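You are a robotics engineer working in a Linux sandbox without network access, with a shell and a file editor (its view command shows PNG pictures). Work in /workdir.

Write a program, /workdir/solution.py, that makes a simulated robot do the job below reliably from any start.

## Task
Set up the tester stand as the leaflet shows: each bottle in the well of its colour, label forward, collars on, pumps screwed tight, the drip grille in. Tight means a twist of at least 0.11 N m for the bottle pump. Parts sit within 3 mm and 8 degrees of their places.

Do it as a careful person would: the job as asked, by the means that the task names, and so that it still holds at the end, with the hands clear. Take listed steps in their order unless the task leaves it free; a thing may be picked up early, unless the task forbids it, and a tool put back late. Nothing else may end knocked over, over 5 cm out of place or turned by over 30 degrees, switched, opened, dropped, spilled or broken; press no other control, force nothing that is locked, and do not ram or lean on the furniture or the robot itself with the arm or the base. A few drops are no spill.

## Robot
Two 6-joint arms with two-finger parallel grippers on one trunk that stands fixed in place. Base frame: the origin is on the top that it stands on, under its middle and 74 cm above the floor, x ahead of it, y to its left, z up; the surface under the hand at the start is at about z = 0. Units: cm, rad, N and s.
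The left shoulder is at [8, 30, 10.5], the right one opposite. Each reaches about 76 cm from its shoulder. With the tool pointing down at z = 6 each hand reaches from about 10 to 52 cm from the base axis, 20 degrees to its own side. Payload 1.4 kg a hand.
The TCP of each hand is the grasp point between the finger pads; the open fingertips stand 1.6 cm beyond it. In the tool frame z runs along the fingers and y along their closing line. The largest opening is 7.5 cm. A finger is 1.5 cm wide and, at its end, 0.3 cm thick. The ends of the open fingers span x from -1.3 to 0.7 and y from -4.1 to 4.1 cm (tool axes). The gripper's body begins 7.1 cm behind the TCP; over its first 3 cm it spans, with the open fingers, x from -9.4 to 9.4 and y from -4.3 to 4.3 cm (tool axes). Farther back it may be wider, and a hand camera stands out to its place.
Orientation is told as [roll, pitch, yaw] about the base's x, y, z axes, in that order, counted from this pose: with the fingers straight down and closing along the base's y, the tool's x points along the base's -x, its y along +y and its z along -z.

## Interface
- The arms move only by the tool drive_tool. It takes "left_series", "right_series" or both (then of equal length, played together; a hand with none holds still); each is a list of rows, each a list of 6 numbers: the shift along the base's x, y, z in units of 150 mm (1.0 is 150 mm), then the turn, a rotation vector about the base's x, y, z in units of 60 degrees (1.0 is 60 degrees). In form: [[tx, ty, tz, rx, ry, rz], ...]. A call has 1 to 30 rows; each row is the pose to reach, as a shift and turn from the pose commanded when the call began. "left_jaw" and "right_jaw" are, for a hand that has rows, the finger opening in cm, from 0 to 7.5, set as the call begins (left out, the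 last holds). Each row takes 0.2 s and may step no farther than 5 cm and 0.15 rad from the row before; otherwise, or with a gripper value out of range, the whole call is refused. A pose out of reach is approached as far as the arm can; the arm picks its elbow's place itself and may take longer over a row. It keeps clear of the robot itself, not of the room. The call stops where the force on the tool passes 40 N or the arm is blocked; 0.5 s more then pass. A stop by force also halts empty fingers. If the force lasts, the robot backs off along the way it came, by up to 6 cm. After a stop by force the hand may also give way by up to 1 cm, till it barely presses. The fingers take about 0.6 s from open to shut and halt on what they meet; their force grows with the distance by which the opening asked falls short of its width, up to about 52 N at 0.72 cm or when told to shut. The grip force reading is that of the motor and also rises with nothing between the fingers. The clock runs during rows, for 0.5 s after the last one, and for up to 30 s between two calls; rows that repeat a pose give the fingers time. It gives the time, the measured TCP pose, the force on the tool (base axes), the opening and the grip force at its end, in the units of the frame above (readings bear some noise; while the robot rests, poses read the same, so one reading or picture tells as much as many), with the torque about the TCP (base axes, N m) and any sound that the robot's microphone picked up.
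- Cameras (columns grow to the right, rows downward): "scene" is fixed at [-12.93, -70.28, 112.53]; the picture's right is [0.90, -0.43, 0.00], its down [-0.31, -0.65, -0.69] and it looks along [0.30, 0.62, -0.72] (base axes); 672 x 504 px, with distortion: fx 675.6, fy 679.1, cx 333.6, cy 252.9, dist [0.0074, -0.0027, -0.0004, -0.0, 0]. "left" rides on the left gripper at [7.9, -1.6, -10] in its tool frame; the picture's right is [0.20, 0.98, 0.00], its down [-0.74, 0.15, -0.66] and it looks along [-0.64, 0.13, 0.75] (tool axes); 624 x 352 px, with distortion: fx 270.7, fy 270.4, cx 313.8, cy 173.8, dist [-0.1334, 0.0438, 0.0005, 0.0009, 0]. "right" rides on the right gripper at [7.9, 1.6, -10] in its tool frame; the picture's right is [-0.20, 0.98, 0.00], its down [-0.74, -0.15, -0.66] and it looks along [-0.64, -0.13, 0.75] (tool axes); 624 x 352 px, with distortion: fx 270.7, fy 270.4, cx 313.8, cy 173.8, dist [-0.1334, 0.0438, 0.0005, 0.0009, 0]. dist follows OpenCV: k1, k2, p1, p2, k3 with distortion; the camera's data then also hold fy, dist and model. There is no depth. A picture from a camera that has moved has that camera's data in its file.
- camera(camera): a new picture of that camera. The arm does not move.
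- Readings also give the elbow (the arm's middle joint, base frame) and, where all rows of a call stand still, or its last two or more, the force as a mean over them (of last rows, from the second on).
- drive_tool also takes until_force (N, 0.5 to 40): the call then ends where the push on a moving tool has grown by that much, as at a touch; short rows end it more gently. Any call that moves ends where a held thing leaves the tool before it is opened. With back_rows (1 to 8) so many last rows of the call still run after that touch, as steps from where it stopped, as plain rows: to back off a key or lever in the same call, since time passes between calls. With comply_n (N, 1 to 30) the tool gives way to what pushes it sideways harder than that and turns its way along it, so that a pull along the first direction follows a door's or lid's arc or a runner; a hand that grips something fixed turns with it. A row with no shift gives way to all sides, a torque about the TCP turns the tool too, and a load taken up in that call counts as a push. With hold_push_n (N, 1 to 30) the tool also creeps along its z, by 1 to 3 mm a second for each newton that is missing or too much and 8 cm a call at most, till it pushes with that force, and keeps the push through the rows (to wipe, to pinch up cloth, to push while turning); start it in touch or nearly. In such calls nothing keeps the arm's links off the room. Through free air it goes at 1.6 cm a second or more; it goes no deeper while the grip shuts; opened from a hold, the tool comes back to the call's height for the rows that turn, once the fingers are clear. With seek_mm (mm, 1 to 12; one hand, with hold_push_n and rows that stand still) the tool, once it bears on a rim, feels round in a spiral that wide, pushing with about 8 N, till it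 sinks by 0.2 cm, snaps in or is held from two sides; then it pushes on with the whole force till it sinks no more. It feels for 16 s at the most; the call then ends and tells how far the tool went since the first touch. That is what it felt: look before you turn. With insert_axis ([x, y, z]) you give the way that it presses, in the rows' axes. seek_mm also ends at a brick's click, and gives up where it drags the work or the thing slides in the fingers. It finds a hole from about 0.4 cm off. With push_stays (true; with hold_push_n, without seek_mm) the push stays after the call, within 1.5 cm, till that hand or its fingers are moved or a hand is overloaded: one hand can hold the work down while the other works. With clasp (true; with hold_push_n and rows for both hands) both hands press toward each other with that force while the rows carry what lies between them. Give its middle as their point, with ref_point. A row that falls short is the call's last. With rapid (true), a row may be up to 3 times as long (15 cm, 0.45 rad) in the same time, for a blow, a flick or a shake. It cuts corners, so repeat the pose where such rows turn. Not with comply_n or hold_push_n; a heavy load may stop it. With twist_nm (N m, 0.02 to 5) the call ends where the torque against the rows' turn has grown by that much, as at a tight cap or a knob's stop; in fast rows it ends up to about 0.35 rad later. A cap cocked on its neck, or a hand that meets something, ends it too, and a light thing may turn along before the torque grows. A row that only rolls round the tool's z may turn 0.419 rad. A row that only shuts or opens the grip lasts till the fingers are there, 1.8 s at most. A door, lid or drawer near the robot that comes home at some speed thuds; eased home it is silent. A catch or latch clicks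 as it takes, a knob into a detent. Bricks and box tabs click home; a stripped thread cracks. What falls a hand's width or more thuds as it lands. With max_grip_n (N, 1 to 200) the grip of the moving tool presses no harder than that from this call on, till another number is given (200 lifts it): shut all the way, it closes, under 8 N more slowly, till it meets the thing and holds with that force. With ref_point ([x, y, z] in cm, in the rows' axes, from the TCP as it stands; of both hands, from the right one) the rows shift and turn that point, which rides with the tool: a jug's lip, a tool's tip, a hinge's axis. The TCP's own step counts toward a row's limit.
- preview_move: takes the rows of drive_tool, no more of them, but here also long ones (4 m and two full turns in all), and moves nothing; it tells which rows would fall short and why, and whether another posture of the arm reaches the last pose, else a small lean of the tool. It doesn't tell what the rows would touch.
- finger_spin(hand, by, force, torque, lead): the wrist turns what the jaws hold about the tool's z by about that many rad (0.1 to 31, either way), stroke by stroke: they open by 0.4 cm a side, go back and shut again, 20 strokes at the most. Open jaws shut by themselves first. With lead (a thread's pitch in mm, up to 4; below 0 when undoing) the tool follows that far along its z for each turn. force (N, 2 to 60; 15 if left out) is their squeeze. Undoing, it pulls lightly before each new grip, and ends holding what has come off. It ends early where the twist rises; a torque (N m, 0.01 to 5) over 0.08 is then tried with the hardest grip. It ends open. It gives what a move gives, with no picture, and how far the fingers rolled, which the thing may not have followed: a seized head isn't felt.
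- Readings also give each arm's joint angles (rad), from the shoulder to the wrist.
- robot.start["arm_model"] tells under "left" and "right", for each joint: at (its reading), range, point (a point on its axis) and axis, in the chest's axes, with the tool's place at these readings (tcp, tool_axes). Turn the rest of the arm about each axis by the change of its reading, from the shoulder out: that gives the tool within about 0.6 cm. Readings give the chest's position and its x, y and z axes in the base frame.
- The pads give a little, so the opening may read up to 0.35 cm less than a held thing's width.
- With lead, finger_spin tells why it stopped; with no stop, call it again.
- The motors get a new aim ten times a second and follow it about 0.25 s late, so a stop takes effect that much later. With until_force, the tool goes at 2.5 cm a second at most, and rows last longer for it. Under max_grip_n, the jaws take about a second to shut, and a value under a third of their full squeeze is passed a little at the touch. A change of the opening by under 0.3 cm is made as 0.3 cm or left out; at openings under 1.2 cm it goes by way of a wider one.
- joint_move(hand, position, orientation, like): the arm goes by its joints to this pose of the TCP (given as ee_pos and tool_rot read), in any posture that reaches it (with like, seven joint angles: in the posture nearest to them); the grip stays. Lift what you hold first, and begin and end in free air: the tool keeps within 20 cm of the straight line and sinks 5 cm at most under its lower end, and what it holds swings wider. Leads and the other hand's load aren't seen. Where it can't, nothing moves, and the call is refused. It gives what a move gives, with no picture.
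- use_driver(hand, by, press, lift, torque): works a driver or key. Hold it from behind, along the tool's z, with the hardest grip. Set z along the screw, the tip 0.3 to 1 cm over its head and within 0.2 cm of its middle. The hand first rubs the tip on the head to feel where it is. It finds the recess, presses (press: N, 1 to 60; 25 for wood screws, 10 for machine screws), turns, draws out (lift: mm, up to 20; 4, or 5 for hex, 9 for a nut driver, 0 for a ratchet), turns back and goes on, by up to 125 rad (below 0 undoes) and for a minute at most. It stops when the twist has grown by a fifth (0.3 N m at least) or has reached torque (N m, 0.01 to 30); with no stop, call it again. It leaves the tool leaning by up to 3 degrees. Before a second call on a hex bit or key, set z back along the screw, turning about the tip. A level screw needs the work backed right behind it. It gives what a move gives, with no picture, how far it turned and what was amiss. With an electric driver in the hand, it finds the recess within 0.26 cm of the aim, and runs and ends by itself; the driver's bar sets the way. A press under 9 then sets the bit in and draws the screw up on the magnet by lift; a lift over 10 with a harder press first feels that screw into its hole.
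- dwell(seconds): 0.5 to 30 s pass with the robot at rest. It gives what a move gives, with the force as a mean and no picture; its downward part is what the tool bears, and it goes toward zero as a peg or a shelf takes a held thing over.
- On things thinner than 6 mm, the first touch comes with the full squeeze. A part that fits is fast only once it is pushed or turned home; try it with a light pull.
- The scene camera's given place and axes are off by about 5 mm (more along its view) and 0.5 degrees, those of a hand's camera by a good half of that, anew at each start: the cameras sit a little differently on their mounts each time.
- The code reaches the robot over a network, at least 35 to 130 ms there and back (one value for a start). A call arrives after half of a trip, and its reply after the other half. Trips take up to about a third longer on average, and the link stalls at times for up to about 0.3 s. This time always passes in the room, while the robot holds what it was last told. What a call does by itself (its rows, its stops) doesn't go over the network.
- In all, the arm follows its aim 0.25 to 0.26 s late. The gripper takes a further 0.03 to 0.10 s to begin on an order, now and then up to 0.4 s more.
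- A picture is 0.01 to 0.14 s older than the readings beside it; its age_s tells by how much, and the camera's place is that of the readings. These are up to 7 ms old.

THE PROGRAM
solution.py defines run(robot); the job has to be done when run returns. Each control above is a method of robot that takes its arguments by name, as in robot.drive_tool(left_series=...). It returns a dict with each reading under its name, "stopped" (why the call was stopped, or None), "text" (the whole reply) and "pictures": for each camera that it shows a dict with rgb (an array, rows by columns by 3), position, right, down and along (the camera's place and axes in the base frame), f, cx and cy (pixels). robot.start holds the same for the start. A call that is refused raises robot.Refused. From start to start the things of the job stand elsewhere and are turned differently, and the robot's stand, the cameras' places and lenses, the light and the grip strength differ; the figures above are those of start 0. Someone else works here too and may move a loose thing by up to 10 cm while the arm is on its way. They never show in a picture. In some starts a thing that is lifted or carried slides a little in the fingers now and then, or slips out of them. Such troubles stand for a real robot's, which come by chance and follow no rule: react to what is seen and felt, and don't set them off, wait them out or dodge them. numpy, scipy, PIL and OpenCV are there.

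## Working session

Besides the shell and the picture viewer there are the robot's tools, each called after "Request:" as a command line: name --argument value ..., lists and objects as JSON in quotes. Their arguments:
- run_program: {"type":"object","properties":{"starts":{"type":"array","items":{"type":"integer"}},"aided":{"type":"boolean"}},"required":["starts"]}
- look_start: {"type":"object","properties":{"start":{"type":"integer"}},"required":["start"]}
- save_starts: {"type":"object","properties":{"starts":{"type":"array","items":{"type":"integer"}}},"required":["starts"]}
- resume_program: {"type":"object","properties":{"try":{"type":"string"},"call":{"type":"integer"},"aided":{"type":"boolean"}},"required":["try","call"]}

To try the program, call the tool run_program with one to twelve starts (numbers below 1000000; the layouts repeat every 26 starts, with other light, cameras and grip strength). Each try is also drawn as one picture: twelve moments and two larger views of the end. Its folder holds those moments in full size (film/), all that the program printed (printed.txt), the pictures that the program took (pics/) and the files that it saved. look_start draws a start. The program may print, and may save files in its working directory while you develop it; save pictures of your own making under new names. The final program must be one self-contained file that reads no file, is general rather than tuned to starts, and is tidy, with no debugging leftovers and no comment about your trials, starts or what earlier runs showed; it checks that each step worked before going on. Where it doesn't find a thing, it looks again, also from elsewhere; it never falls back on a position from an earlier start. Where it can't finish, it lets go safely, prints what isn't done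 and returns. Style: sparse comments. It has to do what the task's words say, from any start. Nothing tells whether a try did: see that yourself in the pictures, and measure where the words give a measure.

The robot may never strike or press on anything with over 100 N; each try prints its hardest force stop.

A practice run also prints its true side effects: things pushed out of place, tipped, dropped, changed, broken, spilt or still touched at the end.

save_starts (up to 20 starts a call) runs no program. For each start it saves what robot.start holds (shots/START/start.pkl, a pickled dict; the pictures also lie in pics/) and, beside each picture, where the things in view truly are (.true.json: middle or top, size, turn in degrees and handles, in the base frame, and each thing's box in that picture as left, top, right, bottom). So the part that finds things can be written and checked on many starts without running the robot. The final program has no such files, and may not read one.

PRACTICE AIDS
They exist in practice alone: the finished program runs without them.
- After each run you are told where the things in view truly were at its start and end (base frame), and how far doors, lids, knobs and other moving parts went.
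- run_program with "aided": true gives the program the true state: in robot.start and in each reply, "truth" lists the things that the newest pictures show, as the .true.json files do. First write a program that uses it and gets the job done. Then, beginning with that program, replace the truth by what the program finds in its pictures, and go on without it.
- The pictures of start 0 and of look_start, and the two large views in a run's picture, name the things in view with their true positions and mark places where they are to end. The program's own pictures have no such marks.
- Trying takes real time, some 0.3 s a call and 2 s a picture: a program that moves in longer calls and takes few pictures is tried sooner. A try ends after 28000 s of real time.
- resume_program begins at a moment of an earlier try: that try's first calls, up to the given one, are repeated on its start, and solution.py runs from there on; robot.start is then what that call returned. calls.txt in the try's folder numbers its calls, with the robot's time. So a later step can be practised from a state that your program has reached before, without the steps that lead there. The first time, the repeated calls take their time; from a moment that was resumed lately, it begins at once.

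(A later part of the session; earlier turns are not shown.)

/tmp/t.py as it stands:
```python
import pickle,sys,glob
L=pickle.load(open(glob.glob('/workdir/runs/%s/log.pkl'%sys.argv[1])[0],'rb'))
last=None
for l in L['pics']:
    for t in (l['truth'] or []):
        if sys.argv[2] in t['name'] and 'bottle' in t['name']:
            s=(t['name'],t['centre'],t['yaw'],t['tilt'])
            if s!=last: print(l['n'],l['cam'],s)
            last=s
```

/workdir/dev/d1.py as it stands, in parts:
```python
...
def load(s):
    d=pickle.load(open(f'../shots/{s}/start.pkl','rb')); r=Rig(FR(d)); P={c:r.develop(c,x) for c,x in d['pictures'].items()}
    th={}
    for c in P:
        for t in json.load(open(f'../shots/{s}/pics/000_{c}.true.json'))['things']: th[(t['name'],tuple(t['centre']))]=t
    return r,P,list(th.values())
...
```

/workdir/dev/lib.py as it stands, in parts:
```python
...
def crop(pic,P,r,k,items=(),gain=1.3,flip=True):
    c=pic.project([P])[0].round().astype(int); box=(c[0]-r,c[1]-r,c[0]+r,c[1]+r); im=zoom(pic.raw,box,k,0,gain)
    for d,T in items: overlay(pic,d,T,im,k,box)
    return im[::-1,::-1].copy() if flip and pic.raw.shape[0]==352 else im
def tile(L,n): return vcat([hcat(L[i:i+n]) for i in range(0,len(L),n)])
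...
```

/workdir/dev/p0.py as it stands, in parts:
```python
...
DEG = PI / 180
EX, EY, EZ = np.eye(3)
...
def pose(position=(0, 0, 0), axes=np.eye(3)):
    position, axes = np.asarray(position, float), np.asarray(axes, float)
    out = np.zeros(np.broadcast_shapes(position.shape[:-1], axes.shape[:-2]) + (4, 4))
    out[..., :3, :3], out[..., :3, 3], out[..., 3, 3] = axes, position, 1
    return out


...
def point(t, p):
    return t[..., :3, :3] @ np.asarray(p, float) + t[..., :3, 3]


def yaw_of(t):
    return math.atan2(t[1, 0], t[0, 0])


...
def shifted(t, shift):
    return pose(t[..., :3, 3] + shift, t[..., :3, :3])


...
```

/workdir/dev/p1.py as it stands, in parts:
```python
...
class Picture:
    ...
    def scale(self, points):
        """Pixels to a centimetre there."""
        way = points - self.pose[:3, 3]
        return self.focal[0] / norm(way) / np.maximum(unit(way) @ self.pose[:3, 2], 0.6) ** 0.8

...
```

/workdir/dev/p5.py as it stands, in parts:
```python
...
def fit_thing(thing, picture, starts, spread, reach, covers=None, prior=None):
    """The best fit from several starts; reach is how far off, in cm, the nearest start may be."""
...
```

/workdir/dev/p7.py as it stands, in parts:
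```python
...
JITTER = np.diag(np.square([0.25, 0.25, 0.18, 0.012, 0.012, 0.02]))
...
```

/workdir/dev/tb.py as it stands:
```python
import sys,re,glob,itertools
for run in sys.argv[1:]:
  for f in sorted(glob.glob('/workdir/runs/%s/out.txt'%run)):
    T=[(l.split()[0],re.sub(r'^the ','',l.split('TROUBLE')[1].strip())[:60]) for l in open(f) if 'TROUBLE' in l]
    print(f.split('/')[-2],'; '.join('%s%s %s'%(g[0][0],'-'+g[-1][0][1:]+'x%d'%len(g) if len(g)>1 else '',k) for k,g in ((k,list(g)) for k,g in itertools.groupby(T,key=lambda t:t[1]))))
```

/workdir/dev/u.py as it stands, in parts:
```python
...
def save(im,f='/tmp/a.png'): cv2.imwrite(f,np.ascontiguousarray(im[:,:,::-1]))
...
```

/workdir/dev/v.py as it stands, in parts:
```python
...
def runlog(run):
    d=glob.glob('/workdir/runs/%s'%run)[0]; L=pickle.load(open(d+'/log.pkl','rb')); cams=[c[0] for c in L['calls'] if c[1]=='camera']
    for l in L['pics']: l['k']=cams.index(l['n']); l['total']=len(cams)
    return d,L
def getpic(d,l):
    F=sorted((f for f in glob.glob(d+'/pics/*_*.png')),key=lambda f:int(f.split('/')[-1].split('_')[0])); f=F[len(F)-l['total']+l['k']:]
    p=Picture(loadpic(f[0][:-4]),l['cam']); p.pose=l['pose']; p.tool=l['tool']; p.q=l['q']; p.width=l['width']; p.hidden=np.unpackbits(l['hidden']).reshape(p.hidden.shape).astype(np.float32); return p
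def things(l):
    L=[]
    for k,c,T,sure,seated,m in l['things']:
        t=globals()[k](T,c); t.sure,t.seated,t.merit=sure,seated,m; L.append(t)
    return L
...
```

```bash
cd /workdir/dev; python tb.py '042_*'; grep -h "LAST" /workdir/runs/042_*/out.txt | awk '{print $3,$6,$8}' | paste -sd' ' | fold -w 200; grep -c cleared /workdir/runs/042_*/out.txt | paste -sd' '; grep "turn.*True" /workdir/runs/042_start3009/out.txt; grep -B3 -A3 "TROUBLE" /workdir/runs/042_start3007/out.txt | cut -c1-200
```

```text
042_start25 #105-107x2 pink bottle has slid in the fingers; #300 collar is not seen where it was; #472 no pump can be taken
042_start3000 #88 green bottle is not seen where it was; #439 no pump can be taken; #549-556x2 pump is not seen where it was; #566 left arm finds no free way; #661 fingers closed to 0.0 cm on the pump
042_start3001 #192 pink bottle can't be taken as planned; #336 no collar can be taken; #680 no pump can be taken; #689 right arm finds no free way; #752 left arm finds no free way
042_start3002 #77 grille is not in its seat; #200 orange bottle is not in its seat; #289 orange bottle has slid in the fingers; #379 no collar can be taken; #391 left hand doesn't get to the collar; #391 no collar can be taken; #640 pump has slid in the fingers; #640-641x2 right arm finds no free way
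042_start3003 #554 pump lies otherwise than it seemed
042_start3004 #76 grille is not in its seat; #209 green bottle has slid in the fingers; #241 collar can't be taken as planned; #562 pump lies otherwise than it seemed; #656 right arm finds no free way
042_start3005 #269 right arm was stopped in row 6 (right hand): the held thing ; #401 right arm finds no free way
042_start3006 #200 fingers closed to 3.3 cm on the orange bottle; #210-218x2 orange bottle is not seen where it was; #256 no bottle can be taken; #264 orange bottle is not seen where it was; #398 no collar can be taken
042_start3007 #723 no pump can be taken
042_start3008 
042_start3009 #596 no pump can be taken
042_start3015 #277 collar is not seen where it was; #461 pump is not seen where it was; #548 no pump can be taken
blue 0.38 0.30 green 0.47 0.65 orange 0.56 0.54 pink 0.56 0.68 pink 0.31 0.53 blue   orange   green 0.47 0.32 pink 0.53 0.66 blue   green 0.51 0.72 orange 0.61 0.71 pink 0.56 0.85 orange 0.64 0.86 gre
en 0.55 0.82 blue 0.41 0.84 orange 0.57 0.39 green   pink 0.72 0.23 blue 0.62 0.69 pink 0.54 0.70 orange 0.47 0.72 green 0.54 0.73 blue 0.61 0.74 orange 0.57 0.88 blue 0.15 0.92 pink 0.37 0.82 green 0
.59 0.78 green 0.55 0.68 blue 0.56 0.72 pink 0.47 0.74 orange 0.64 0.71 orange 0.58 0.71 pink 0.52 0.61 blue 0.62 0.69 green 0.56 0.65 orange   green   blue   pink   pink   blue   orange   green   ora
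nge 0.56 0.90 pink 0.47 0.70 blue 0.42 0.75 green 0.39 0.84
/workdir/runs/042_start25/out.txt:2 /workdir/runs/042_start3000/out.txt:1 /workdir/runs/042_start3001/out.txt:0 /workdir/runs/042_start3002/out.txt:0 /workdir/runs/042_start3003/out.txt:2 /workdir/runs/042_start3004/out.txt:1 /workdir/runs/042_start3005/out.txt:2 /workdir/runs/042_start3006/out.txt:0 /workdir/runs/042_start3007/out.txt:1 /workdir/runs/042_start3008/out.txt:0 /workdir/runs/042_start3009/out.txt:1 /workdir/runs/042_start3015/out.txt:1
#423   turn r -52 0.25 True wound 725 seen 173 TRUE [36.6, 6.0, 9.3] yaw 172.0 tilt 0
#429   turn r -52 0.25 True wound 726 seen 172 TRUE [36.6, 6.0, 9.3] yaw 172.0 tilt 0
#505   turn r -52 0.25 True wound 720 seen 173 TRUE [36.6, -2.2, 9.3] yaw 172.0 tilt 0
#513   turn r -52 0.25 True wound 722 seen 171 TRUE [36.6, -2.2, 9.3] yaw 170.0 tilt 0
#588   turn r -52 0.25 True wound 724 seen -145 TRUE [36.1, -10.5, 9.3] yaw -146.0 tilt 0
#595   turn r -52 0.25 True wound 725 seen -147 TRUE [36.1, -10.5, 9.3] yaw -147.0 tilt 0
#687   turn r -52 0.25 True wound 727 seen 127 TRUE [37.1, -18.9, 9.3] yaw 127.0 tilt 0
#694   turn r -52 0.25 True wound 728 seen 127 TRUE [37.1, -18.9, 9.3] yaw 127.0 tilt 0
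#714   turn r -52 0.25 True wound 724 seen 155 TRUE [36.8, -22.2, 9.3] yaw 155.0 tilt 0
#722   turn r -52 0.25 True wound 723 seen 155 TRUE [36.8, -22.2, 9.3] yaw 155.0 tilt 0
no pump can be taken
#723 TROUBLE no pump can be taken 
#723 PICK pump right cost 16.7 lean -83 open 2.1 spot [-25. -20.] [ 39. -50.   2.] t 1004
#724   cleared right 2.1
#732   held w 0.36 q 0.83 (-0.06 0.07 -0.05|-0.2 -1.0 -0.1)
```

```bash
cd /workdir/dev; cat > /tmp/s.py <<'E'
import pickle,sys,glob
for f in sorted(glob.glob('/workdir/runs/%s/log.pkl'%sys.argv[1])):
    L=pickle.load(open(f,'rb'))
    for c in L['calls']:
        o=c[3]
        F=max([sum(x*x for x in o.get(h+'_contact_force',[0]))**.5 for h in('left','right')])
        if (o.get('stopped') and 'torque' not in o['stopped']) or F>22: print(f.split('/')[-2],c[0],c[2],'F %.0f'%F,o.get('left_ee_pos'),o.get('right_ee_pos'),(o.get('stopped') or '')[:90])
E
python /tmp/s.py '042_*'
```

```text
042_start3005 269 {} F 1 [23.43, 47.82, 21.6] [34.0, -7.61, 19.11] stopped in row 6 (right hand): the held thing left the tool; the commanded pose is now the
042_start3007 80 {'max_grip_n': 200, 'right_jaw': 5.9399999999999995} F 1 [23.64, 49.03, 21.73] [30.29, -25.77, 4.99] stopped in row 1 (right hand): the force on the tool passed its limit at 40 N (the reading
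```

```bash
cd /workdir/dev; for s in 3002 3006; do echo == $s; grep -v "turn \|hover\|sink.*True" /workdir/runs/042_start$s/out.txt | cut -c1-150 | awk '/TROUBLE/{for(i=3;i>0;i--)if(b[NR-i]&&!p[NR-i]){print b[NR-i];p[NR-i]=1}; print; p[NR]=1; n=2; next} {b[NR]=$0} n>0{print;p[NR]=1;n--}' | grep '^#'; done
```

```text
== 3002
#75   SEAT grille False (-1.23 -0.11 0.43|-0.0 1.4 -0.0)
#77   SEAT grille False (-1.16 0.01 0.24|1.9 1.2 -0.1)
#77 TROUBLE the grille is not in its seat 
#77 PICK grille right cost 9.1 lean 8 open 6.0 FINAL [ 30. -11.   3.] t 142
#86   held w 3.54 q 0.78 (-0.16 0.04 0.06|0.1 -0.2 0.3)
#198   SEAT orange bottle False (1.15 0.04 0.02|-0.3 -4.1 2.1)
#200   SEAT orange bottle False (0.11 0.05 1.17|2.1 3.9 0.3)
#200 TROUBLE the orange bottle is not in its seat 
#200 PICK green bottle right cost 4.7 lean 45 open 6.0 FINAL [44. 14. -0.] t 277
#211   held w 3.58 q 0.90 (-0.20 0.06 -0.03|-0.1 -0.0 0.2)
#285   sink 0.2 False (-0.27 0.03 1.62|0.8 0.7 0.2) [-0.2, 1.4, 11.5]
#288   load True q 0.67 (0.87 -0.08 0.15|-0.6 -9.6 -0.6)
#289 TROUBLE the orange bottle has slid in the fingers 
#289 PUT orange bottle right cost 0.4 lean 21 open 6.0 FINAL t 382
#306   SEAT orange bottle True (-0.28 0.10 -0.30|-0.6 -1.7 -1.9)
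#370 PUT collar right cost 0.5 lean 19 open 5.8 FINAL t 488
#379   SEAT collar True (-0.00 -0.04 -0.05|-0.6 0.4 -0.7)
#379 TROUBLE no collar can be taken 
#379 PICK collar left cost 20.5 lean 40 open 5.9 FINAL [ 13. -23.   0.] t 499
#391 TROUBLE the left hand doesn't get to the collar 
#391 TROUBLE no collar can be taken 
#391 PICK pump right cost 9.5 lean 78 open 4.1 spot [ -9. -18.] [ 24. -26.   2.] t 526
#401   held w 2.98 q 0.81 (-0.02 -0.01 -0.08|-0.4 0.9 0.1)
#638 PUT pump right cost 3.9 lean -90 open 5.4 spot [ 44. -24.] t 928
#640   load True q 0.60 (-0.09 0.15 -0.04|2.0 3.0 -87.4)
#640 TROUBLE the pump has slid in the fingers 
#640 PUT pump right cost 5.0 lean -87 open 5.4 spot [-10. -16.] t 934
#640 TROUBLE the right arm finds no free way 
#641 PUT pump right cost 5.0 lean -87 open 5.4 spot [-14. -14.] t 938
#641 TROUBLE the right arm finds no free way 
#642 PUT pump right cost 5.2 lean -87 open 5.4 spot [ 41. -25.] t 942
#651   doubt pump [  8. -53.   2.]
== 3006
#192 PICK orange bottle left cost 12.4 lean 80 open 4.6 spot [-25. -27.] [80. 14. -1.] t 312
#200   doubt orange bottle [80. 14. -1.]
#200 TROUBLE the fingers closed to 3.3 cm on the orange bottle 
#208 PICK orange bottle left cost 15.0 lean 80 open 4.6 spot [-23. -26.] [79. 14. -0.] t 343
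#210   doubt orange bottle [79. 14. -0.]
#210 TROUBLE the orange bottle is not seen where it was 
#216 PICK orange bottle left cost 20.1 lean 80 open 4.6 spot [-24. -17.] [79. 14. -0.] t 363
#218   doubt orange bottle [79. 14. -0.]
#218 TROUBLE the orange bottle is not seen where it was 
#252   SEAT orange bottle None (0.00 0.00 0.00|0.0 0.0 0.0)
#254   SEAT orange bottle None (0.00 0.00 0.00|0.0 0.0 0.0)
#256   SEAT orange bottle None (0.00 0.00 0.00|0.0 0.0 0.0)
#256   doubt orange bottle [45. 15.  1.]
#256 TROUBLE no bottle can be taken 
#262 PICK orange bottle left cost 23.5 lean 80 open 4.6 spot [-27. -22.] [79. 13. -0.] t 463
#264   doubt orange bottle [79. 13. -0.]
#264 TROUBLE the orange bottle is not seen where it was 
#264   doubt orange bottle [79. 13. -0.]
#274 PICK orange bottle left cost 27.9 lean 80 open 4.6 spot [-28. -21.] [79. 14. -0.] t 489
#385 PUT collar left cost 0.7 lean 20 open 5.9 FINAL t 638
#398   SEAT collar True (-0.14 0.16 0.16|1.3 0.6 -0.5)
#398 TROUBLE no collar can be taken 
#398 PICK pump left cost 16.7 lean 81 open 2.1 spot [-12. -26.] [55. 10.  2.] t 651
#410   load False q 0.80 (0.00 0.00 0.00|0.0 0.0 0.0)
```

```bash
cd /workdir/dev; python v.py 042_start3006 0.8 194 196 202 208 210 218 264 276 278; python /tmp/t.py 042_start3006 orange | head -8
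```

```text
5 scene ('orange tester bottle', [79.0, 13.6, 5.7], -177.0, 0)
202 scene ('orange tester bottle', [78.4, 14.0, 5.7], 167.0, 0)
283 left ('orange tester bottle', [76.9, 14.5, 8.1], 168.0, 2)
285 left ('orange tester bottle', [36.9, 48.7, 9.7], -124.0, 1)
293 left ('orange tester bottle', [37.8, 48.7, 5.7], -125.0, 0)
304 left ('orange tester bottle', [37.7, 48.6, 9.0], -125.0, 0)
306 left ('orange tester bottle', [44.3, 14.7, 9.6], -136.0, 1)
308 left ('orange tester bottle', [44.5, 14.5, 9.7], -136.0, 1)
```

View /tmp/a.png

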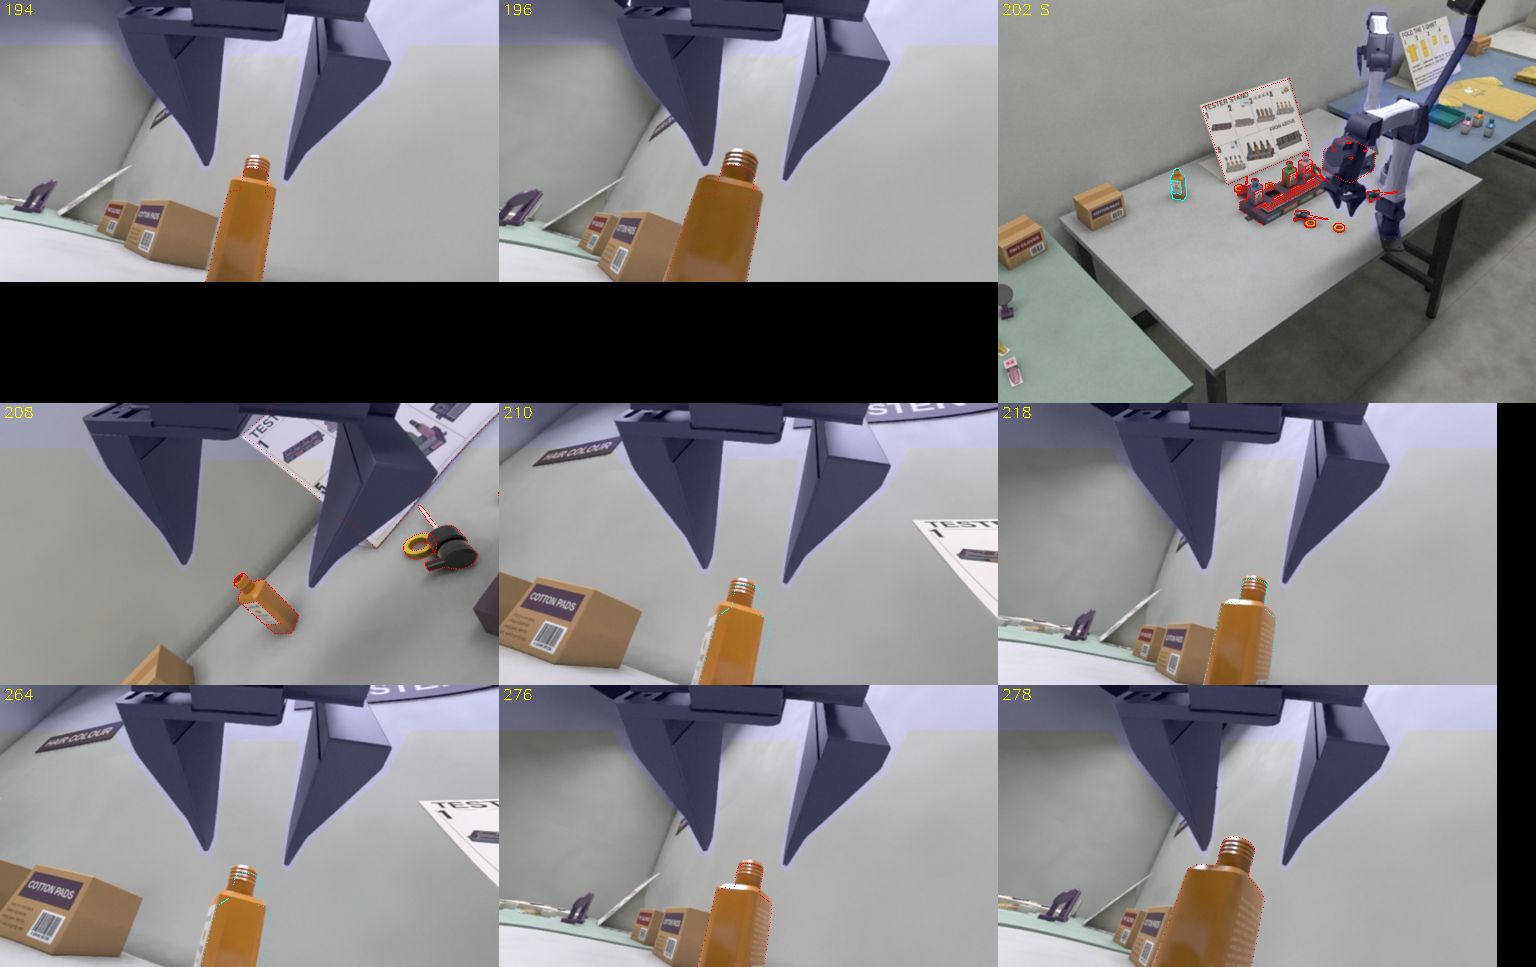

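```bash
cd /workdir/dev; cat p1.py
```

```text
# ---------------------------------------------------------------- pictures

# hue and its spread in degrees, least saturation, least brightness
PAINTS = {"purple": (44, 17, 0.13, 0.05), "pink": (10, 16, 0.13, 0.4), "orange": (-61, 12, 0.42, 0.3),
          "yellow": (-82, 9, 0.36, 0.35), "green": (-128, 18, 0.26, 0.2), "blue": (150, 18, 0.22, 0.2)}
COLOURS = ("blue", "orange", "green", "pink")


def ramp(x, width):
    return np.clip(0.5 + x / width, 0, 1)


def sample(image, uv, outside=0.0):
    uv = np.asarray(uv, np.float32)
    flat_uv = uv.reshape(-1, 2)
    count = len(flat_uv)
    padded = np.zeros((count // 1024 + 1, 1024, 2), np.float32)
    padded.reshape(-1, 2)[:count] = flat_uv
    out = cv2.remap(image, padded, None, cv2.INTER_LINEAR, borderValue=(outside,) * 3)
    return out.reshape((-1,) + image.shape[2:])[:count].reshape(uv.shape[:-1] + image.shape[2:])


class Picture:
    """A camera picture, balanced so that the table is a grey of brightness 1."""

    def __init__(self, data, camera="scene", cast=None):
        self.raw, self.camera = np.asarray(data["rgb"]), camera
        u, _, v = np.linalg.svd(np.array([data["right"], data["down"], data["along"]], float).T)
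        self.given = pose(data["position"], u @ v)
        self.pose, self.q, self.width, self.tool = self.given, np.zeros(6), 0.0, None
        self.focal = np.array([data["f"], data.get("fy", data["f"])], float)
        self.centre = np.array([data["cx"], data["cy"]], float) - 0.5
        self.dist = np.array(data.get("dist", np.zeros(5)), float)
        self.hidden = np.zeros(self.raw.shape[:2], np.float32)
        self.cast, self.masks = cast, {}

    def lens(self, local):
        depth = np.maximum(local[..., 2], 0.5)
        x, y = np.clip(local[..., 0] / depth, -3, 3), np.clip(local[..., 1] / depth, -3, 3)
        k1, k2, p1, p2, k3 = self.dist
        r = x * x + y * y
        g = 1 + r * (k1 + r * (k2 + r * k3))
        uv = np.stack([x * g + 2 * p1 * x * y + p2 * (r + 2 * x * x),
                       y * g + p1 * (r + 2 * y * y) + 2 * p2 * x * y], -1) * self.focal + self.centre
        return np.where(local[..., 2:] > 0.5, uv, -1e3)

    def project(self, points):
        return self.lens((np.asarray(points, float) - self.pose[:3, 3]) @ self.pose[:3, :3])

    def rays(self, uv):
        (fx, fy), (cx, cy) = self.focal, self.centre
        xy = cv2.undistortPoints(np.asarray(uv, float).reshape(-1, 1, 2),
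                                 np.array([[fx, 0, cx], [0, fy, cy], [0, 0, 1]]), self.dist)[:, 0]
        return unit(np.c_[xy, np.ones(len(xy))] @ self.pose[:3, :3].T)

    def on_level(self, uv, z):
        rays = self.rays(uv)
        return self.pose[:3, 3] + rays * ((z - self.pose[2, 3]) / np.minimum(rays[:, 2], -1e-3))[:, None]

    def scale(self, points):
        """Pixels to a centimetre there."""
        way = points - self.pose[:3, 3]
        return self.focal[0] / norm(way) / np.maximum(unit(way) @ self.pose[:3, 2], 0.6) ** 0.8

    def shows(self, uv):
        return sample(self.hidden, uv, 1.0) < 0.01

    def hide(self, points, margin, mask=None):
        local, mask = carry(inv(self.pose), points), self.hidden if mask is None else mask
        local = local[local[:, 2] > np.maximum(0.6, 0.45 * norm(local[:, :2]))]
        if len(local) >= 3:
            hull = cv2.convexHull(self.lens(local).round().astype(np.int32))
            cv2.fillConvexPoly(mask, hull, 1.0)
            cv2.polylines(mask, [hull], True, 1.0, 2 * margin + 1)

    def hide_balls(self, balls, margin):
        for ball in balls:
            across = axes_from(ball[:3] - self.pose[:3, 3], EX + 0.3 * EY)
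            if angle_between(across[:, 2], self.pose[:3, 2]) < 1.2:
                self.hide(ball[:3] + circle(1.08 * ball[3], 0, 8) @ across.T, margin)

    @cached_property
    def white(self):
        soft = cv2.blur(self.raw, (5, 5)).astype(np.float32)
        uv = self.project(grid(np.arange(8, 56, 1.0), np.arange(-50, 50, 1.0), [0]))
        for pixels in (sample(soft, uv[self.shows(uv)]), soft[::4, ::4].reshape(-1, 3)):
            cast = np.array([1.02, 1.0, 0.94]) if self.cast is None else self.cast
            level = pixels / cast + 1
            grey = pixels[(level.max(1) < 1.17 * level.min(1)) & (pixels[:, 1] > 75)]
            if len(grey) > 100:
                return np.median(grey, 0) if self.cast is None else np.median(grey[:, 1]) * cast
        return 135 * cast

    @cached_property
    def rgb(self):
        return cv2.GaussianBlur((self.raw / self.white).astype(np.float32), (0, 0), 0.6)

    @cached_property
    def light(self):
        return self.rgb.mean(2)

    def tint(self, haze):
        """Hue and saturation; more haze leaves dark pixels less of their colour."""
        log = np.log(cv2.GaussianBlur(self.rgb, (0, 0), 0.5) + haze)
        a, b = log[..., 0] - log[..., 1], log[..., 2] - log[..., 1]
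        return np.arctan2(b, a) / DEG, np.hypot(a, b)

    @cached_property
    def chroma(self):
        return self.tint(0.046)

    def mask(self, paint):
        """How surely each pixel has this paint, from 0 to 1."""
        if paint not in self.masks:
            self.masks[paint] = self.classify(paint).astype(np.float32)
        return self.masks[paint]

    def classify(self, paint):
        hue, saturation = self.tint(0.012) if paint.startswith("any") else self.chroma
        if paint.split()[-1] in PAINTS:
            middle, spread, least, dimmest = PAINTS[paint.split()[-1]]
            off = np.abs((hue - middle + 180) % 360 - 180)
            pure = ramp(spread - off, 8) * ramp(saturation - least, 0.6 * least)
            if paint.startswith("any"):
                faint = ramp(saturation - 0.45 * least - 0.008 / (self.light + 0.01), 0.4 * least)
                return 0.5 * pure + 0.5 * ramp(spread + 6 - off, 12) * faint
            return pure * ramp(self.rgb.max(2) - dimmest, 0.5 * dimmest)
        if paint == "tag":
            return np.max([self.mask(c) for c in COLOURS], 0) * ramp(self.light - 0.5, 0.2)
        if paint == "black":
            return ramp(0.5 - self.light, 0.3) * ramp(0.22 - saturation, 0.14)
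        if paint == "ink":
            return np.maximum(-1.5 * np.log(self.light + 0.05) - 0.25, 0) * ramp(0.25 - saturation, 0.14)
        if paint == "dark":
            return ramp(0.6 - self.light, 0.7)
        if paint in ("shade", "shine"):
            return np.log(self.light + 0.05) * (1.5 if paint == "shine" else -1.1)
        if paint in ("white", "pale"):
            size = 9 if self.camera == "scene" else 21
            floor = cv2.morphologyEx(self.light, cv2.MORPH_OPEN, np.ones((size, size)))
            plain = ramp(0.16 - saturation, 0.1)
            if paint == "pale":
                return ramp(self.light / (floor + 0.01) - 1.1, 0.16) * ramp(self.light - 0.55, 0.3) * plain
            return ramp(self.light - floor - 0.13, 0.2) * ramp(self.light - 0.9, 0.3) * plain
        if paint == "grey":
            return ramp(0.8 - self.light, 0.3) * ramp(self.light - 0.35, 0.15) * ramp(0.17 - saturation, 0.1)
        if paint == "table":
            return ramp(0.3 - np.abs(self.light - 1.02), 0.1) * ramp(0.11 - saturation, 0.04)
        raise KeyError(paint)


# ---------------------------------------------------------------- fitting shapes to pictures

class Covers:
    """Solids that hide what lies behind them."""

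    def __init__(self, solids):
        self.back = inv(np.array([s.frame for s in solids]).reshape(-1, 4, 4))
        self.half = np.array([s.half - 0.1 * s.radius * (EX + EY) + 0.15 for s in solids]).reshape(-1, 1, 3)

    def block(self, eye, points):
        start = carry(self.back, [eye])
        way = carry(self.back, points - 0.45 * unit(points - eye)) - start + 1e-9
        a, b = (-self.half - start) / way, (self.half - start) / way
        enter, leave = np.minimum(a, b).max(2), np.maximum(a, b).min(2)
        return ((enter < leave) & (enter < 1) & (leave > 0)).any(0)


class Edges:
    """Points on a shape's edges as one camera sees them, with the paint on their inner side."""

    def __init__(self, picture, view):
        self.picture, self.view = picture, view
        self.eye = inv(view)[:3, 3]
        self.parts = []

    def pixels(self, points):
        return self.picture.lens(np.asarray(points, float) @ self.view[:3, :3].T + self.view[:3, 3])

    def hull(self, cloud):
        cloud = np.asarray(cloud, float)
        local = carry(self.view, cloud)
        xy = local[:, :2] / np.maximum(local[:, 2:], 0.5)
        return cloud[cv2.convexHull((300 * xy).astype(np.float32), returnPoints=False)[:, 0]]

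    def within(self, corners, uv, margin=0.0):
        ends = self.pixels(corners)
        along = unit(np.roll(ends, -1, 0) - ends)
        offset = uv[:, None] - ends
        depth = along[:, 0] * offset[..., 1] - along[:, 1] * offset[..., 0]
        return (depth >= -margin).all(1)

    def outline(self, cloud, paint, spacing=0.4, behind=(), inside=(), hole=False, keep=None, weight=1.0):
        """The outline of a convex piece, where the pieces in behind don't cover it."""
        corners = self.hull(cloud)
        sides = np.roll(corners, -1, 0) - corners
        ends = np.cumsum(norm(sides))
        at = np.arange(0.5 * spacing, ends[-1], spacing)
        k = np.searchsorted(ends, at)
        along = unit(sides[k])
        points = corners[k] + sides[k] - along * (ends[k] - at)[:, None]
        uv = self.pixels(points)
        tangent = unit(self.pixels(points + 0.05 * along) - uv)
        normals = np.c_[tangent[:, 1], -tangent[:, 0]] * (-1 if hole else 1)
        good = np.ones(len(points), bool) if keep is None else keep(points)
        for other in behind:
            good &= ~self.within(self.hull(other), uv, 1.0)
        for other in inside:
            good &= self.within(self.hull(other), uv)
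        self.parts.append((paint, points[good], normals[good], weight))

    def line(self, start, end, inner, paint, spacing=0.4, weight=1.0):
        """A straight edge; inner is any point on its painted side."""
        start, end = np.asarray(start, float), np.asarray(end, float)
        count = max(1, round(norm(end - start) / spacing))
        points = start + (end - start) * ((np.arange(count) + 0.5) / count)[:, None]
        uv = self.pixels(points)
        tangent = unit(self.pixels(points + 0.05 * unit(end - start)) - uv)
        normals = np.c_[tangent[:, 1], -tangent[:, 0]]
        side = np.sign(np.sum(normals * (uv - self.pixels(points + 0.05 * unit(inner - points))), 1))
        self.parts.append((paint, points, normals * side[:, None], weight))

    def rectangles(self, centres, x, y, paint):
        """Level rectangles with half sizes x and y."""
        marks = np.r_[grid([-x, x], [-0.6 * y, 0, 0.6 * y], [0]), grid([0], [-y, y], [0])]
        outward = np.tile(np.r_[np.repeat([-EX, EX], 3, 0), [-EY, EY]], (len(centres), 1))
        points = (centres[:, None] + marks).reshape(-1, 3)
        uv = self.pixels(points)
        tangent = unit(self.pixels(points + 0.05 * np.cross(outward, EZ)) - uv)
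        normals = np.c_[tangent[:, 1], -tangent[:, 0]]
        normals *= np.sign(np.sum(normals * (self.pixels(points + 0.05 * outward) - uv), 1))[:, None]
        for ends in (False, True):
            pick = (outward[:, 1] != 0) == ends
            self.parts.append((paint, points[pick], normals[pick], 2.0 if ends else 0.5))

    def include(self, draw, place, weight, visible):
        """The edges of another shape that stands at that place, as far as visible(eye, points) lets them through."""
        other = Edges(self.picture, self.view @ place)
        draw(other)
        for paint, points, normals, own in other.parts:
            good = visible(self.eye, carry(place, points))
            self.parts.append((paint, carry(place, points)[good], normals[good], own * weight))

    def search(self, reach, covers=None):
        """Looks across each edge for where it is in the picture: points, normals, pixels, weights."""
        t = np.arange(-reach - 2, reach + 2.01, 0.5)
        found, self.expected, self.total = [], 0.0, 0.0
        for paint, points, normals, weight in self.parts:
            self.total += weight * len(points)
            uv = self.pixels(points)
            good = self.picture.shows(uv + 2 * normals) & self.picture.shows(uv - 2 * normals)
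            if covers and good.any():
                good &= ~covers.block(self.picture.pose[:3, 3], carry(self.picture.pose @ self.view, points))
            if not good.any():
                continue
            points, normals, uv = points[good], normals[good], uv[good]
            self.expected += weight * len(points)
            line = uv[:, None] + normals[:, None] * t[:, None]
            rgb, member = sample(self.picture.rgb, line), sample(self.picture.mask(paint), line)
            clear = self.picture.shows(line)
            slope = norm(rgb[:, 2:] - rgb[:, :-2])
            change = np.clip(member[:, :-8] - member[:, 8:], 0, 1) * (clear[:, :-8] & clear[:, 8:])
            peak = (slope[:, 3:-3] >= slope[:, 2:-4]) & (slope[:, 3:-3] >= slope[:, 4:-2])
            score = peak * change * np.sqrt(slope[:, 3:-3]) * np.exp(-0.5 * (t[4:-4] / reach) ** 2)
            k, row = score.argmax(1), np.arange(len(uv))
            before, top, after = slope[row, k + 2], slope[row, k + 3], slope[row, k + 4]
            fine = 0.25 * (after - before) / np.maximum(2 * top - before - after, 1e-6)
            sure = np.clip(2.5 * change[row, k] - 0.25, 0, 1) * np.clip(top / 0.05, 0, 1) * peak[row, k]
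            found.append((points, normals, uv + normals * (t[k + 4] + np.clip(fine, -0.5, 0.5))[:, None],
                          sure * weight))
        return [np.concatenate(column) for column in zip(*found)]


def displaced(t, d):
    """The pose shifted, and turned about its own origin, in the base's axes."""
    return pose(t[:3, 3] + d[:3], rot(d[3:]) @ t[:3, :3])


def displacement(a, b):
    turn = rotvec(b[..., :3, :3] @ np.swapaxes(a[..., :3, :3], -1, -2))
    return np.concatenate([b[..., :3, 3] - a[..., :3, 3], turn], -1)


class Fit:
    """A shape's pose, drawn to its edges in the pictures and held back by a prior."""

    def __init__(self, draw, start, pictures, spread, reaches, prior=None, covers=None):
        spread = np.asarray(spread, float)
        stiffness = np.linalg.inv(np.diag(spread ** 2) if spread.ndim == 1 else spread)
        prior = start if prior is None else prior
        self.pose = start
        for reach in reaches:
            matches, self.expected, total = [], 0.0, 0.0
            for picture in pictures:
                edges = Edges(picture, inv(picture.pose) @ self.pose)
                draw(edges)
                found = edges.search(reach, covers)
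                self.expected, total = self.expected + edges.expected, total + edges.total
                if found:
                    matches.append((picture, *found))
            for _ in range(3):
                self.information, pull, self.support = np.zeros((6, 6)), np.zeros(6), 0.0
                for picture, points, normals, targets, weights in matches:
                    lever = points @ self.pose[:3, :3].T
                    uv = picture.project(lever + self.pose[:3, 3] + 0.01 * np.eye(4)[:, None, 1:])
                    miss = np.sum((uv[0] - targets) * normals, 1)
                    slope = np.sum((uv[1:] - uv[0]) * normals, 2).T / 0.01
                    rows = np.c_[slope, np.cross(lever, slope)]
                    grain = np.maximum(0.9, 0.065 * picture.scale(lever + self.pose[:3, 3]))
                    scale = np.maximum(0.9 * grain, reach / 3)
                    trust = weights / (1 + (miss / scale) ** 2) / scale ** 2
                    self.information += rows.T @ (rows * trust[:, None])
                    pull += rows.T @ (trust * miss)
                    self.support += np.sum(weights * np.exp(-0.5 * (miss / grain) ** 2))
                off = displacement(prior, self.pose)
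                self.pose = displaced(self.pose, -np.linalg.solve(self.information + stiffness, pull + stiffness @ off))
        self.quality, self.share = self.support / max(self.expected, 1.0), self.expected / max(total, 1.0)
        self.covariance = np.linalg.inv(self.information + stiffness)
        self.strain = math.sqrt(off @ stiffness @ off)
```

```bash
cd /workdir/dev; sed -n 1,60p p5.py; cat lib.py
```

```text
# ---------------------------------------------------------------- spotting things in a picture

AREA = np.array([(-35, -95), (90, 95)])
PHASES, ACROSS = np.arange(-0.4, 0.5, 0.2), [[-1.3], [0], [1.3]]


def fit_thing(thing, picture, starts, spread, reach, covers=None, prior=None):
    """The best fit from several starts; reach is how far off, in cm, the nearest start may be."""
    def fit(start, pixels):
        return Fit(thing.draw, start, [picture], spread, pixels, start if prior is None else prior, covers)

    def merit(fit):
        return fit.support * math.sqrt(fit.quality) * thing.odds(fit.pose) - 0.5 * fit.strain ** 2

    first = float(np.clip(round(reach * picture.scale(starts[0][:3, 3])), 2, min(24, thing.FINEST)))
    rough = [r for r in (first, round(first / 2), round(first / 4)) if r > 3] + [min(first, 3)]
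    best = max((fit(start, rough) for start in starts), key=merit)
    if prior is None and best.quality > 0.25:
        best = max([best] + [fit(other, rough[-3:]) for other in thing.variants(best.pose)], key=merit)
    best = fit(best.pose, (2, 2))
    if isinstance(thing, Grille):
        shift = count_slots(picture, best.pose, covers) or 0
        best.pose = best.pose @ pose(shift * (prior is None or abs(shift) < 3) * EX)
    return best


def blobs(picture, paint, free, z, areas):
    """Patches of a paint whose size would be within areas (square cm) at the height z: their middle pixels."""
    mask = ((picture.mask(paint) > 0.5) & free).astype(np.uint8)
    mask, found = cv2.morphologyEx(mask, cv2.MORPH_CLOSE, np.ones((3, 3))), []
    for contour in cv2.findContours(mask, cv2.RETR_EXTERNAL, cv2.CHAIN_APPROX_SIMPLE)[0]:
        moments = cv2.moments(cv2.convexHull(contour))
        if moments["m00"] >= 6:
            uv = np.array([moments["m10"], moments["m01"]]) / moments["m00"]
            area = moments["m00"] / picture.scale(picture.on_level(uv, z)[0]) ** 2
            if areas[0] < area < areas[1]:
                found.append((area, uv))
    return [uv for _, uv in sorted(found, key=lambda item: -item[0])]


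def spot_stand(picture):
    """The stand, fitted at the places that best match its purple top and its row of tags."""
    xs, ys, offsets = np.arange(-5, 80, 0.5), np.arange(-70, 70, 0.5), np.arange(-19, 19.1, 0.5)
    uv = picture.project(grid(xs, ys, [Stand.TOP])).reshape(len(xs), len(ys), 2)
    purple, tags = sample(picture.mask("purple"), uv), sample(picture.mask("tag"), uv)
    top = np.where(picture.shows(uv), np.maximum(purple, tags) - 0.4, 0).astype(np.float32)
    found = []
    for yaw in np.arange(-177, 0, 3) * DEG:
        x, y = (grid(offsets, offsets) @ rot(EZ * yaw)[:2, :2]).T.reshape(2, len(offsets), -1)
        inside = (np.abs(x) < Stand.LENGTH) & (np.abs(y) < Stand.DEPTH)
        tag = inside & (np.abs(x % 8.2 - 4.1) < 2.3) & (np.abs(y - Stand.TAGS[0, 1]) < 0.5)
        score = cv2.filter2D(top, -1, 1.0 * inside) + cv2.filter2D(tags, -1, 6.0 * tag - 0.7 * inside)
        i, j = np.unravel_index(score.argmax(), score.shape)
        found.append((score[i, j], flat(xs[i], ys[j], yaw)))
    starts = [place for _, place in sorted(found, key=lambda item: -item[0])[:3]]
    spread = (2, 2, 0.8, 0.009, 0.009, 0.06) if picture.camera == "scene" else (3, 3, 1.5, 0.05, 0.05, 0.08)
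    return fit_thing(Stand(starts[0]), picture, starts, spread, 1.5)

from u import *
import glob,time
for _f in sorted(glob.glob('/workdir/dev/p[0-9a-c].py')): exec(compile(open(_f).read(),_f,'exec'))
def rd(o,h): return pose(o[h+'_ee_pos'],Rotation.from_euler('xyz',o[h+'_tool_rot']).as_matrix()@TOOL_DOWN)
def overlay(pic,draw,T,im=None,k=1,box=(0,0),col=(255,0,0)):
    e=Edges(pic,inv(pic.pose)@T); draw(e)
    for _,P,_,_ in e.parts:
        for p in e.pixels(P): cv2.circle(im,(int(round((p[0]-box[0])*k)),int(round((p[1]-box[1])*k))),1 if k>2.5 else 0,col,-1)
    return im
def crop(pic,P,r,k,items=(),gain=1.3,flip=True):
    c=pic.project([P])[0].round().astype(int); box=(c[0]-r,c[1]-r,c[0]+r,c[1]+r); im=zoom(pic.raw,box,k,0,gain)
    for d,T in items: overlay(pic,d,T,im,k,box)
    return im[::-1,::-1].copy() if flip and pic.raw.shape[0]==352 else im
def tile(L,n): return vcat([hcat(L[i:i+n]) for i in range(0,len(L),n)])
def unpack(d):
    p=Picture.__new__(Picture); p.__dict__.update(d); p.masks={}; return p
def shapefit(make,p0,insts,spread,steps=None,iters=4):
    """insts: list of [T, pics]"""
    K=list(p0); x=np.array([p0[k] for k in K],float)
    for it in range(iters):
        H=np.eye(len(K))/.3**2; g=np.zeros(len(K)); Q=[]
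        for I in insts:
            draw=make(dict(zip(K,x))); f=Fit(draw,I[0],I[1],spread,(4,3,2,2) if it else (8,5,3,2)); I[0]=f.pose; Q.append(f.quality)
            Hn=np.zeros((len(K)+6,)*2); gn=np.zeros(len(K)+6)
            for pic in I[1]:
                def pts(xx,T):
                    e=Edges(pic,inv(pic.pose)@T); make(dict(zip(K,xx)))(e); return e
                e=pts(x,I[0]); F=e.search(3)
                if not F: continue
                P,N,U,w=F; uv=e.pixels(P); r=np.sum((uv-U)*N,1); J=[]
                for k in range(len(K)):
                    e2=pts(x+.02*np.eye(len(K))[k],I[0]); P2=np.concatenate([a[1] for a in e2.parts]); N2=np.concatenate([a[2] for a in e2.parts]); u2=e2.pixels(P2)
                    j=(norm(P[:,None]-P2)+(N@N2.T<.9)*9).argmin(1); J.append(np.clip(np.sum((u2[j]-uv)*unit(N+N2[j]),1)/.02,-30,30)*(norm(P-P2[j])<.3))
                for k in range(6): J.append(np.sum((pic.project(carry(displaced(I[0],1e-3*np.eye(6)[k]),P))-uv)*N,1)/1e-3)
                J=np.array(J).T; W=w/(1+(r/.8)**2); Hn+=J.T@(J*W[:,None]); gn+=J.T@(W*r)
            n=len(K); Hn[n:,n:]+=np.diag(np.array(spread,float)**-2); A=Hn[:n,n:]@np.linalg.inv(Hn[n:,n:]); H+=Hn[:n,:n]-A@Hn[n:,:n]; g+=gn[:n]-A@gn[n:]
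        x=x-np.linalg.solve(H,g)
    print({k:round(float(v),3) for k,v in zip(K,x)},'sd',np.sqrt(np.diag(np.linalg.inv(H))),'q',np.round(Q,2))
    return dict(zip(K,x))
def near_pics(P,c,n,h):
    L=[p for p in P if p.camera==h and p.shows(p.project(c+grid([-2,2],[-2,2],[0]))).all()]
    return sorted(L,key=lambda p:norm(p.pose[:3,3]-c))[:n]
```

```bash
cd /workdir/dev; cat > /tmp/f.py <<'E'
from v import *
d,L=runlog('042_start3006'); P=L['pics']; T=[]
for n in (194,196,210,218,264,276,278):
    i=[l['n'] for l in P].index(n); l=P[i]; p=getpic(d,l)
    t=[t for t in things(P[i-1]) if t.colour=='orange'][0]; t.spread=np.diag(np.square([.15,.15,.15,.01,.01,.03]))
    f=fit_thing(t,p,[t.pose],t.spread+JITTER,.8,None,t.pose)
    print(n,t.pose[:3,3].round(1),'%.0f'%(yaw_of(t.pose)/DEG),'->',f.pose[:3,3].round(1),'%.0f'%(yaw_of(f.pose)/DEG),'q %.2f sh %.2f strain %.1f sup %.0f scale %.1f'%(f.quality,f.share,f.strain,f.support,p.scale(t.centre)))
    for sp,r in ((2,1.3),(3,1.5)):
      for dz in (0,.8,-.8):
        g=fit_thing(t,p,[shifted(t.pose,dz*EZ)],t.spread+sp**2*JITTER,r,None,t.pose)
        print('     ',sp,dz,g.pose[:3,3].round(1),'%.0f'%(yaw_of(g.pose)/DEG),'q %.2f sh %.2f strain %.1f sup %.0f'%(g.quality,g.share,g.strain,g.support))
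    if n in(194,196,210,264): T.append(crop(p,point(t.pose,8.5*EZ),70,2.7,[(t.draw,f.pose)]))
save(tile(T,4))
E
PYTHONPATH=.:$PYTHONPATH python /tmp/f.py
```

```text
194 [80.  13.5 -0.9] 177 -> [79.7 13.3 -0.8] -179 q 0.68 sh 0.70 strain 2.1 sup 47 scale 16.8
      2 0 [79.7 13.3 -0.8] -179 q 0.69 sh 0.70 strain 1.6 sup 47
      2 0.8 [79.7 13.3 -0.8] -179 q 0.68 sh 0.70 strain 1.5 sup 46
      2 -0.8 [79.7 13.3 -0.8] -179 q 0.69 sh 0.70 strain 1.6 sup 47
      3 0 [79.7 13.3 -0.8] -179 q 0.69 sh 0.70 strain 1.2 sup 47
      3 0.8 [79.7 13.4  0.2] -178 q 0.80 sh 0.76 strain 2.4 sup 58
      3 -0.8 [79.7 13.4 -0.8] -178 q 0.69 sh 0.70 strain 1.3 sup 47
196 [79.7 13.3 -0.8] 179 -> [79.5 13.7 -1. ] -179 q 0.60 sh 0.58 strain 2.0 sup 41 scale 25.3
      2 0 [79.5 13.7 -1. ] -179 q 0.52 sh 0.58 strain 1.2 sup 30
      2 0.8 [79.5 13.8  0.1] -178 q 0.71 sh 0.64 strain 2.8 sup 43
      2 -0.8 [79.5 13.7 -1. ] -179 q 0.60 sh 0.58 strain 1.2 sup 41
      3 0 [79.5 13.7 -1. ] -179 q 0.51 sh 0.58 strain 0.8 sup 29
      3 0.8 [79.5 13.8  0.1] -178 q 0.73 sh 0.64 strain 2.0 sup 44
      3 -0.8 [79.6 13.7 -1. ] -179 q 0.52 sh 0.58 strain 0.9 sup 30
210 [78.8 13.6 -0.3] 167 -> [78.9 13.7  0. ] 160 q 0.62 sh 0.66 strain 4.6 sup 48 scale 17.3
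      2 0 [78.9 13.7  0. ] 159 q 0.62 sh 0.66 strain 3.3 sup 48
      2 0.8 [78.8 14.1  0. ] 167 q 0.82 sh 0.67 strain 1.4 sup 54
      2 -0.8 [79.2 13.5 -0.8] 161 q 0.54 sh 0.62 strain 3.0 sup 40
      3 0 [78.8 14.1  0. ] 167 q 0.83 sh 0.68 strain 1.0 sup 56
      3 0.8 [78.9 14.1  0. ] 167 q 0.62 sh 0.66 strain 1.0 sup 48
      3 -0.8 [79.2 13.5 -0.8] 161 q 0.54 sh 0.62 strain 2.3 sup 40
218 [78.9 13.9 -0.1] 167 -> [78.8 13.9  0. ] 167 q 0.42 sh 0.66 strain 0.7 sup 32 scale 16.9
      2 0 [78.9 13.9 -0.1] 168 q 0.43 sh 0.65 strain 1.2 sup 33
      2 0.8 [78.9 13.9 -0.1] 168 q 0.42 sh 0.65 strain 1.0 sup 32
      2 -0.8 [79.1 13.9 -0.9] 166 q 0.36 sh 0.61 strain 2.1 sup 25
      3 0 [79.1 13.9 -0.1] 168 q 0.43 sh 0.65 strain 1.3 sup 33
      3 0.8 [79.1 13.9 -0.1] 168 q 0.45 sh 0.65 strain 1.4 sup 34
      3 -0.8 [79.1 14.  -0.9] 166 q 0.37 sh 0.62 strain 1.5 sup 26
264 [78.9 13.5 -0.3] 167 -> [78.8 13.6  0.2] 160 q 0.64 sh 0.62 strain 4.5 sup 47 scale 18.0
      2 0 [78.8 14.1  0.1] 167 q 0.84 sh 0.64 strain 1.6 sup 53
      2 0.8 [78.8 14.1  0.1] 167 q 0.83 sh 0.64 strain 1.6 sup 52
      2 -0.8 [79.1 13.4 -0.7] 162 q 0.56 sh 0.59 strain 2.8 sup 39
      3 0 [78.8 14.1  0.1] 167 q 0.63 sh 0.63 strain 1.1 sup 47
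      3 0.8 [78.8 14.1  0.1] 167 q 0.62 sh 0.63 strain 1.1 sup 47
      3 -0.8 [79.1 13.4 -0.7] 162 q 0.56 sh 0.59 strain 2.1 sup 39
276 [78.8 13.8 -0.2] 167 -> [78.7 13.9 -0.2] 167 q 0.45 sh 0.63 strain 0.8 sup 33 scale 17.2
      2 0 [78.7 13.8 -0.1] 169 q 0.45 sh 0.63 strain 1.3 sup 33
      2 0.8 [78.8 13.8 -0.1] 168 q 0.46 sh 0.63 strain 1.2 sup 33
      2 -0.8 [78.9 13.9 -0.9] 166 q 0.35 sh 0.60 strain 1.7 sup 24
      3 0 [78.9 13.9 -0.1] 169 q 0.48 sh 0.63 strain 1.4 sup 35
      3 0.8 [78.9 13.8 -0.1] 169 q 0.46 sh 0.63 strain 1.3 sup 34
      3 -0.8 [79.  13.9 -0.9] 166 q 0.35 sh 0.60 strain 1.2 sup 25
278 [78.7 13.9 -0.2] 167 -> [78.6 14.1  0. ] 168 q 0.48 sh 0.62 strain 1.4 sup 35 scale 24.9
      2 0 [78.6 14.2  0. ] 168 q 0.50 sh 0.62 strain 0.8 sup 36
      2 0.8 [78.6 14.2  0. ] 168 q 0.49 sh 0.62 strain 0.9 sup 35
      2 -0.8 [78.6 14.2 -0.2] 166 q 0.38 sh 0.60 strain 1.0 sup 26
      3 0 [78.4 14.2  0. ] 167 q 0.40 sh 0.61 strain 1.0 sup 29
      3 0.8 [78.4 14.3  0. ] 166 q 0.41 sh 0.61 strain 1.1 sup 29
      3 -0.8 [78.3 14.5 -1. ] 164 q 0.39 sh 0.56 strain 2.5 sup 24
```

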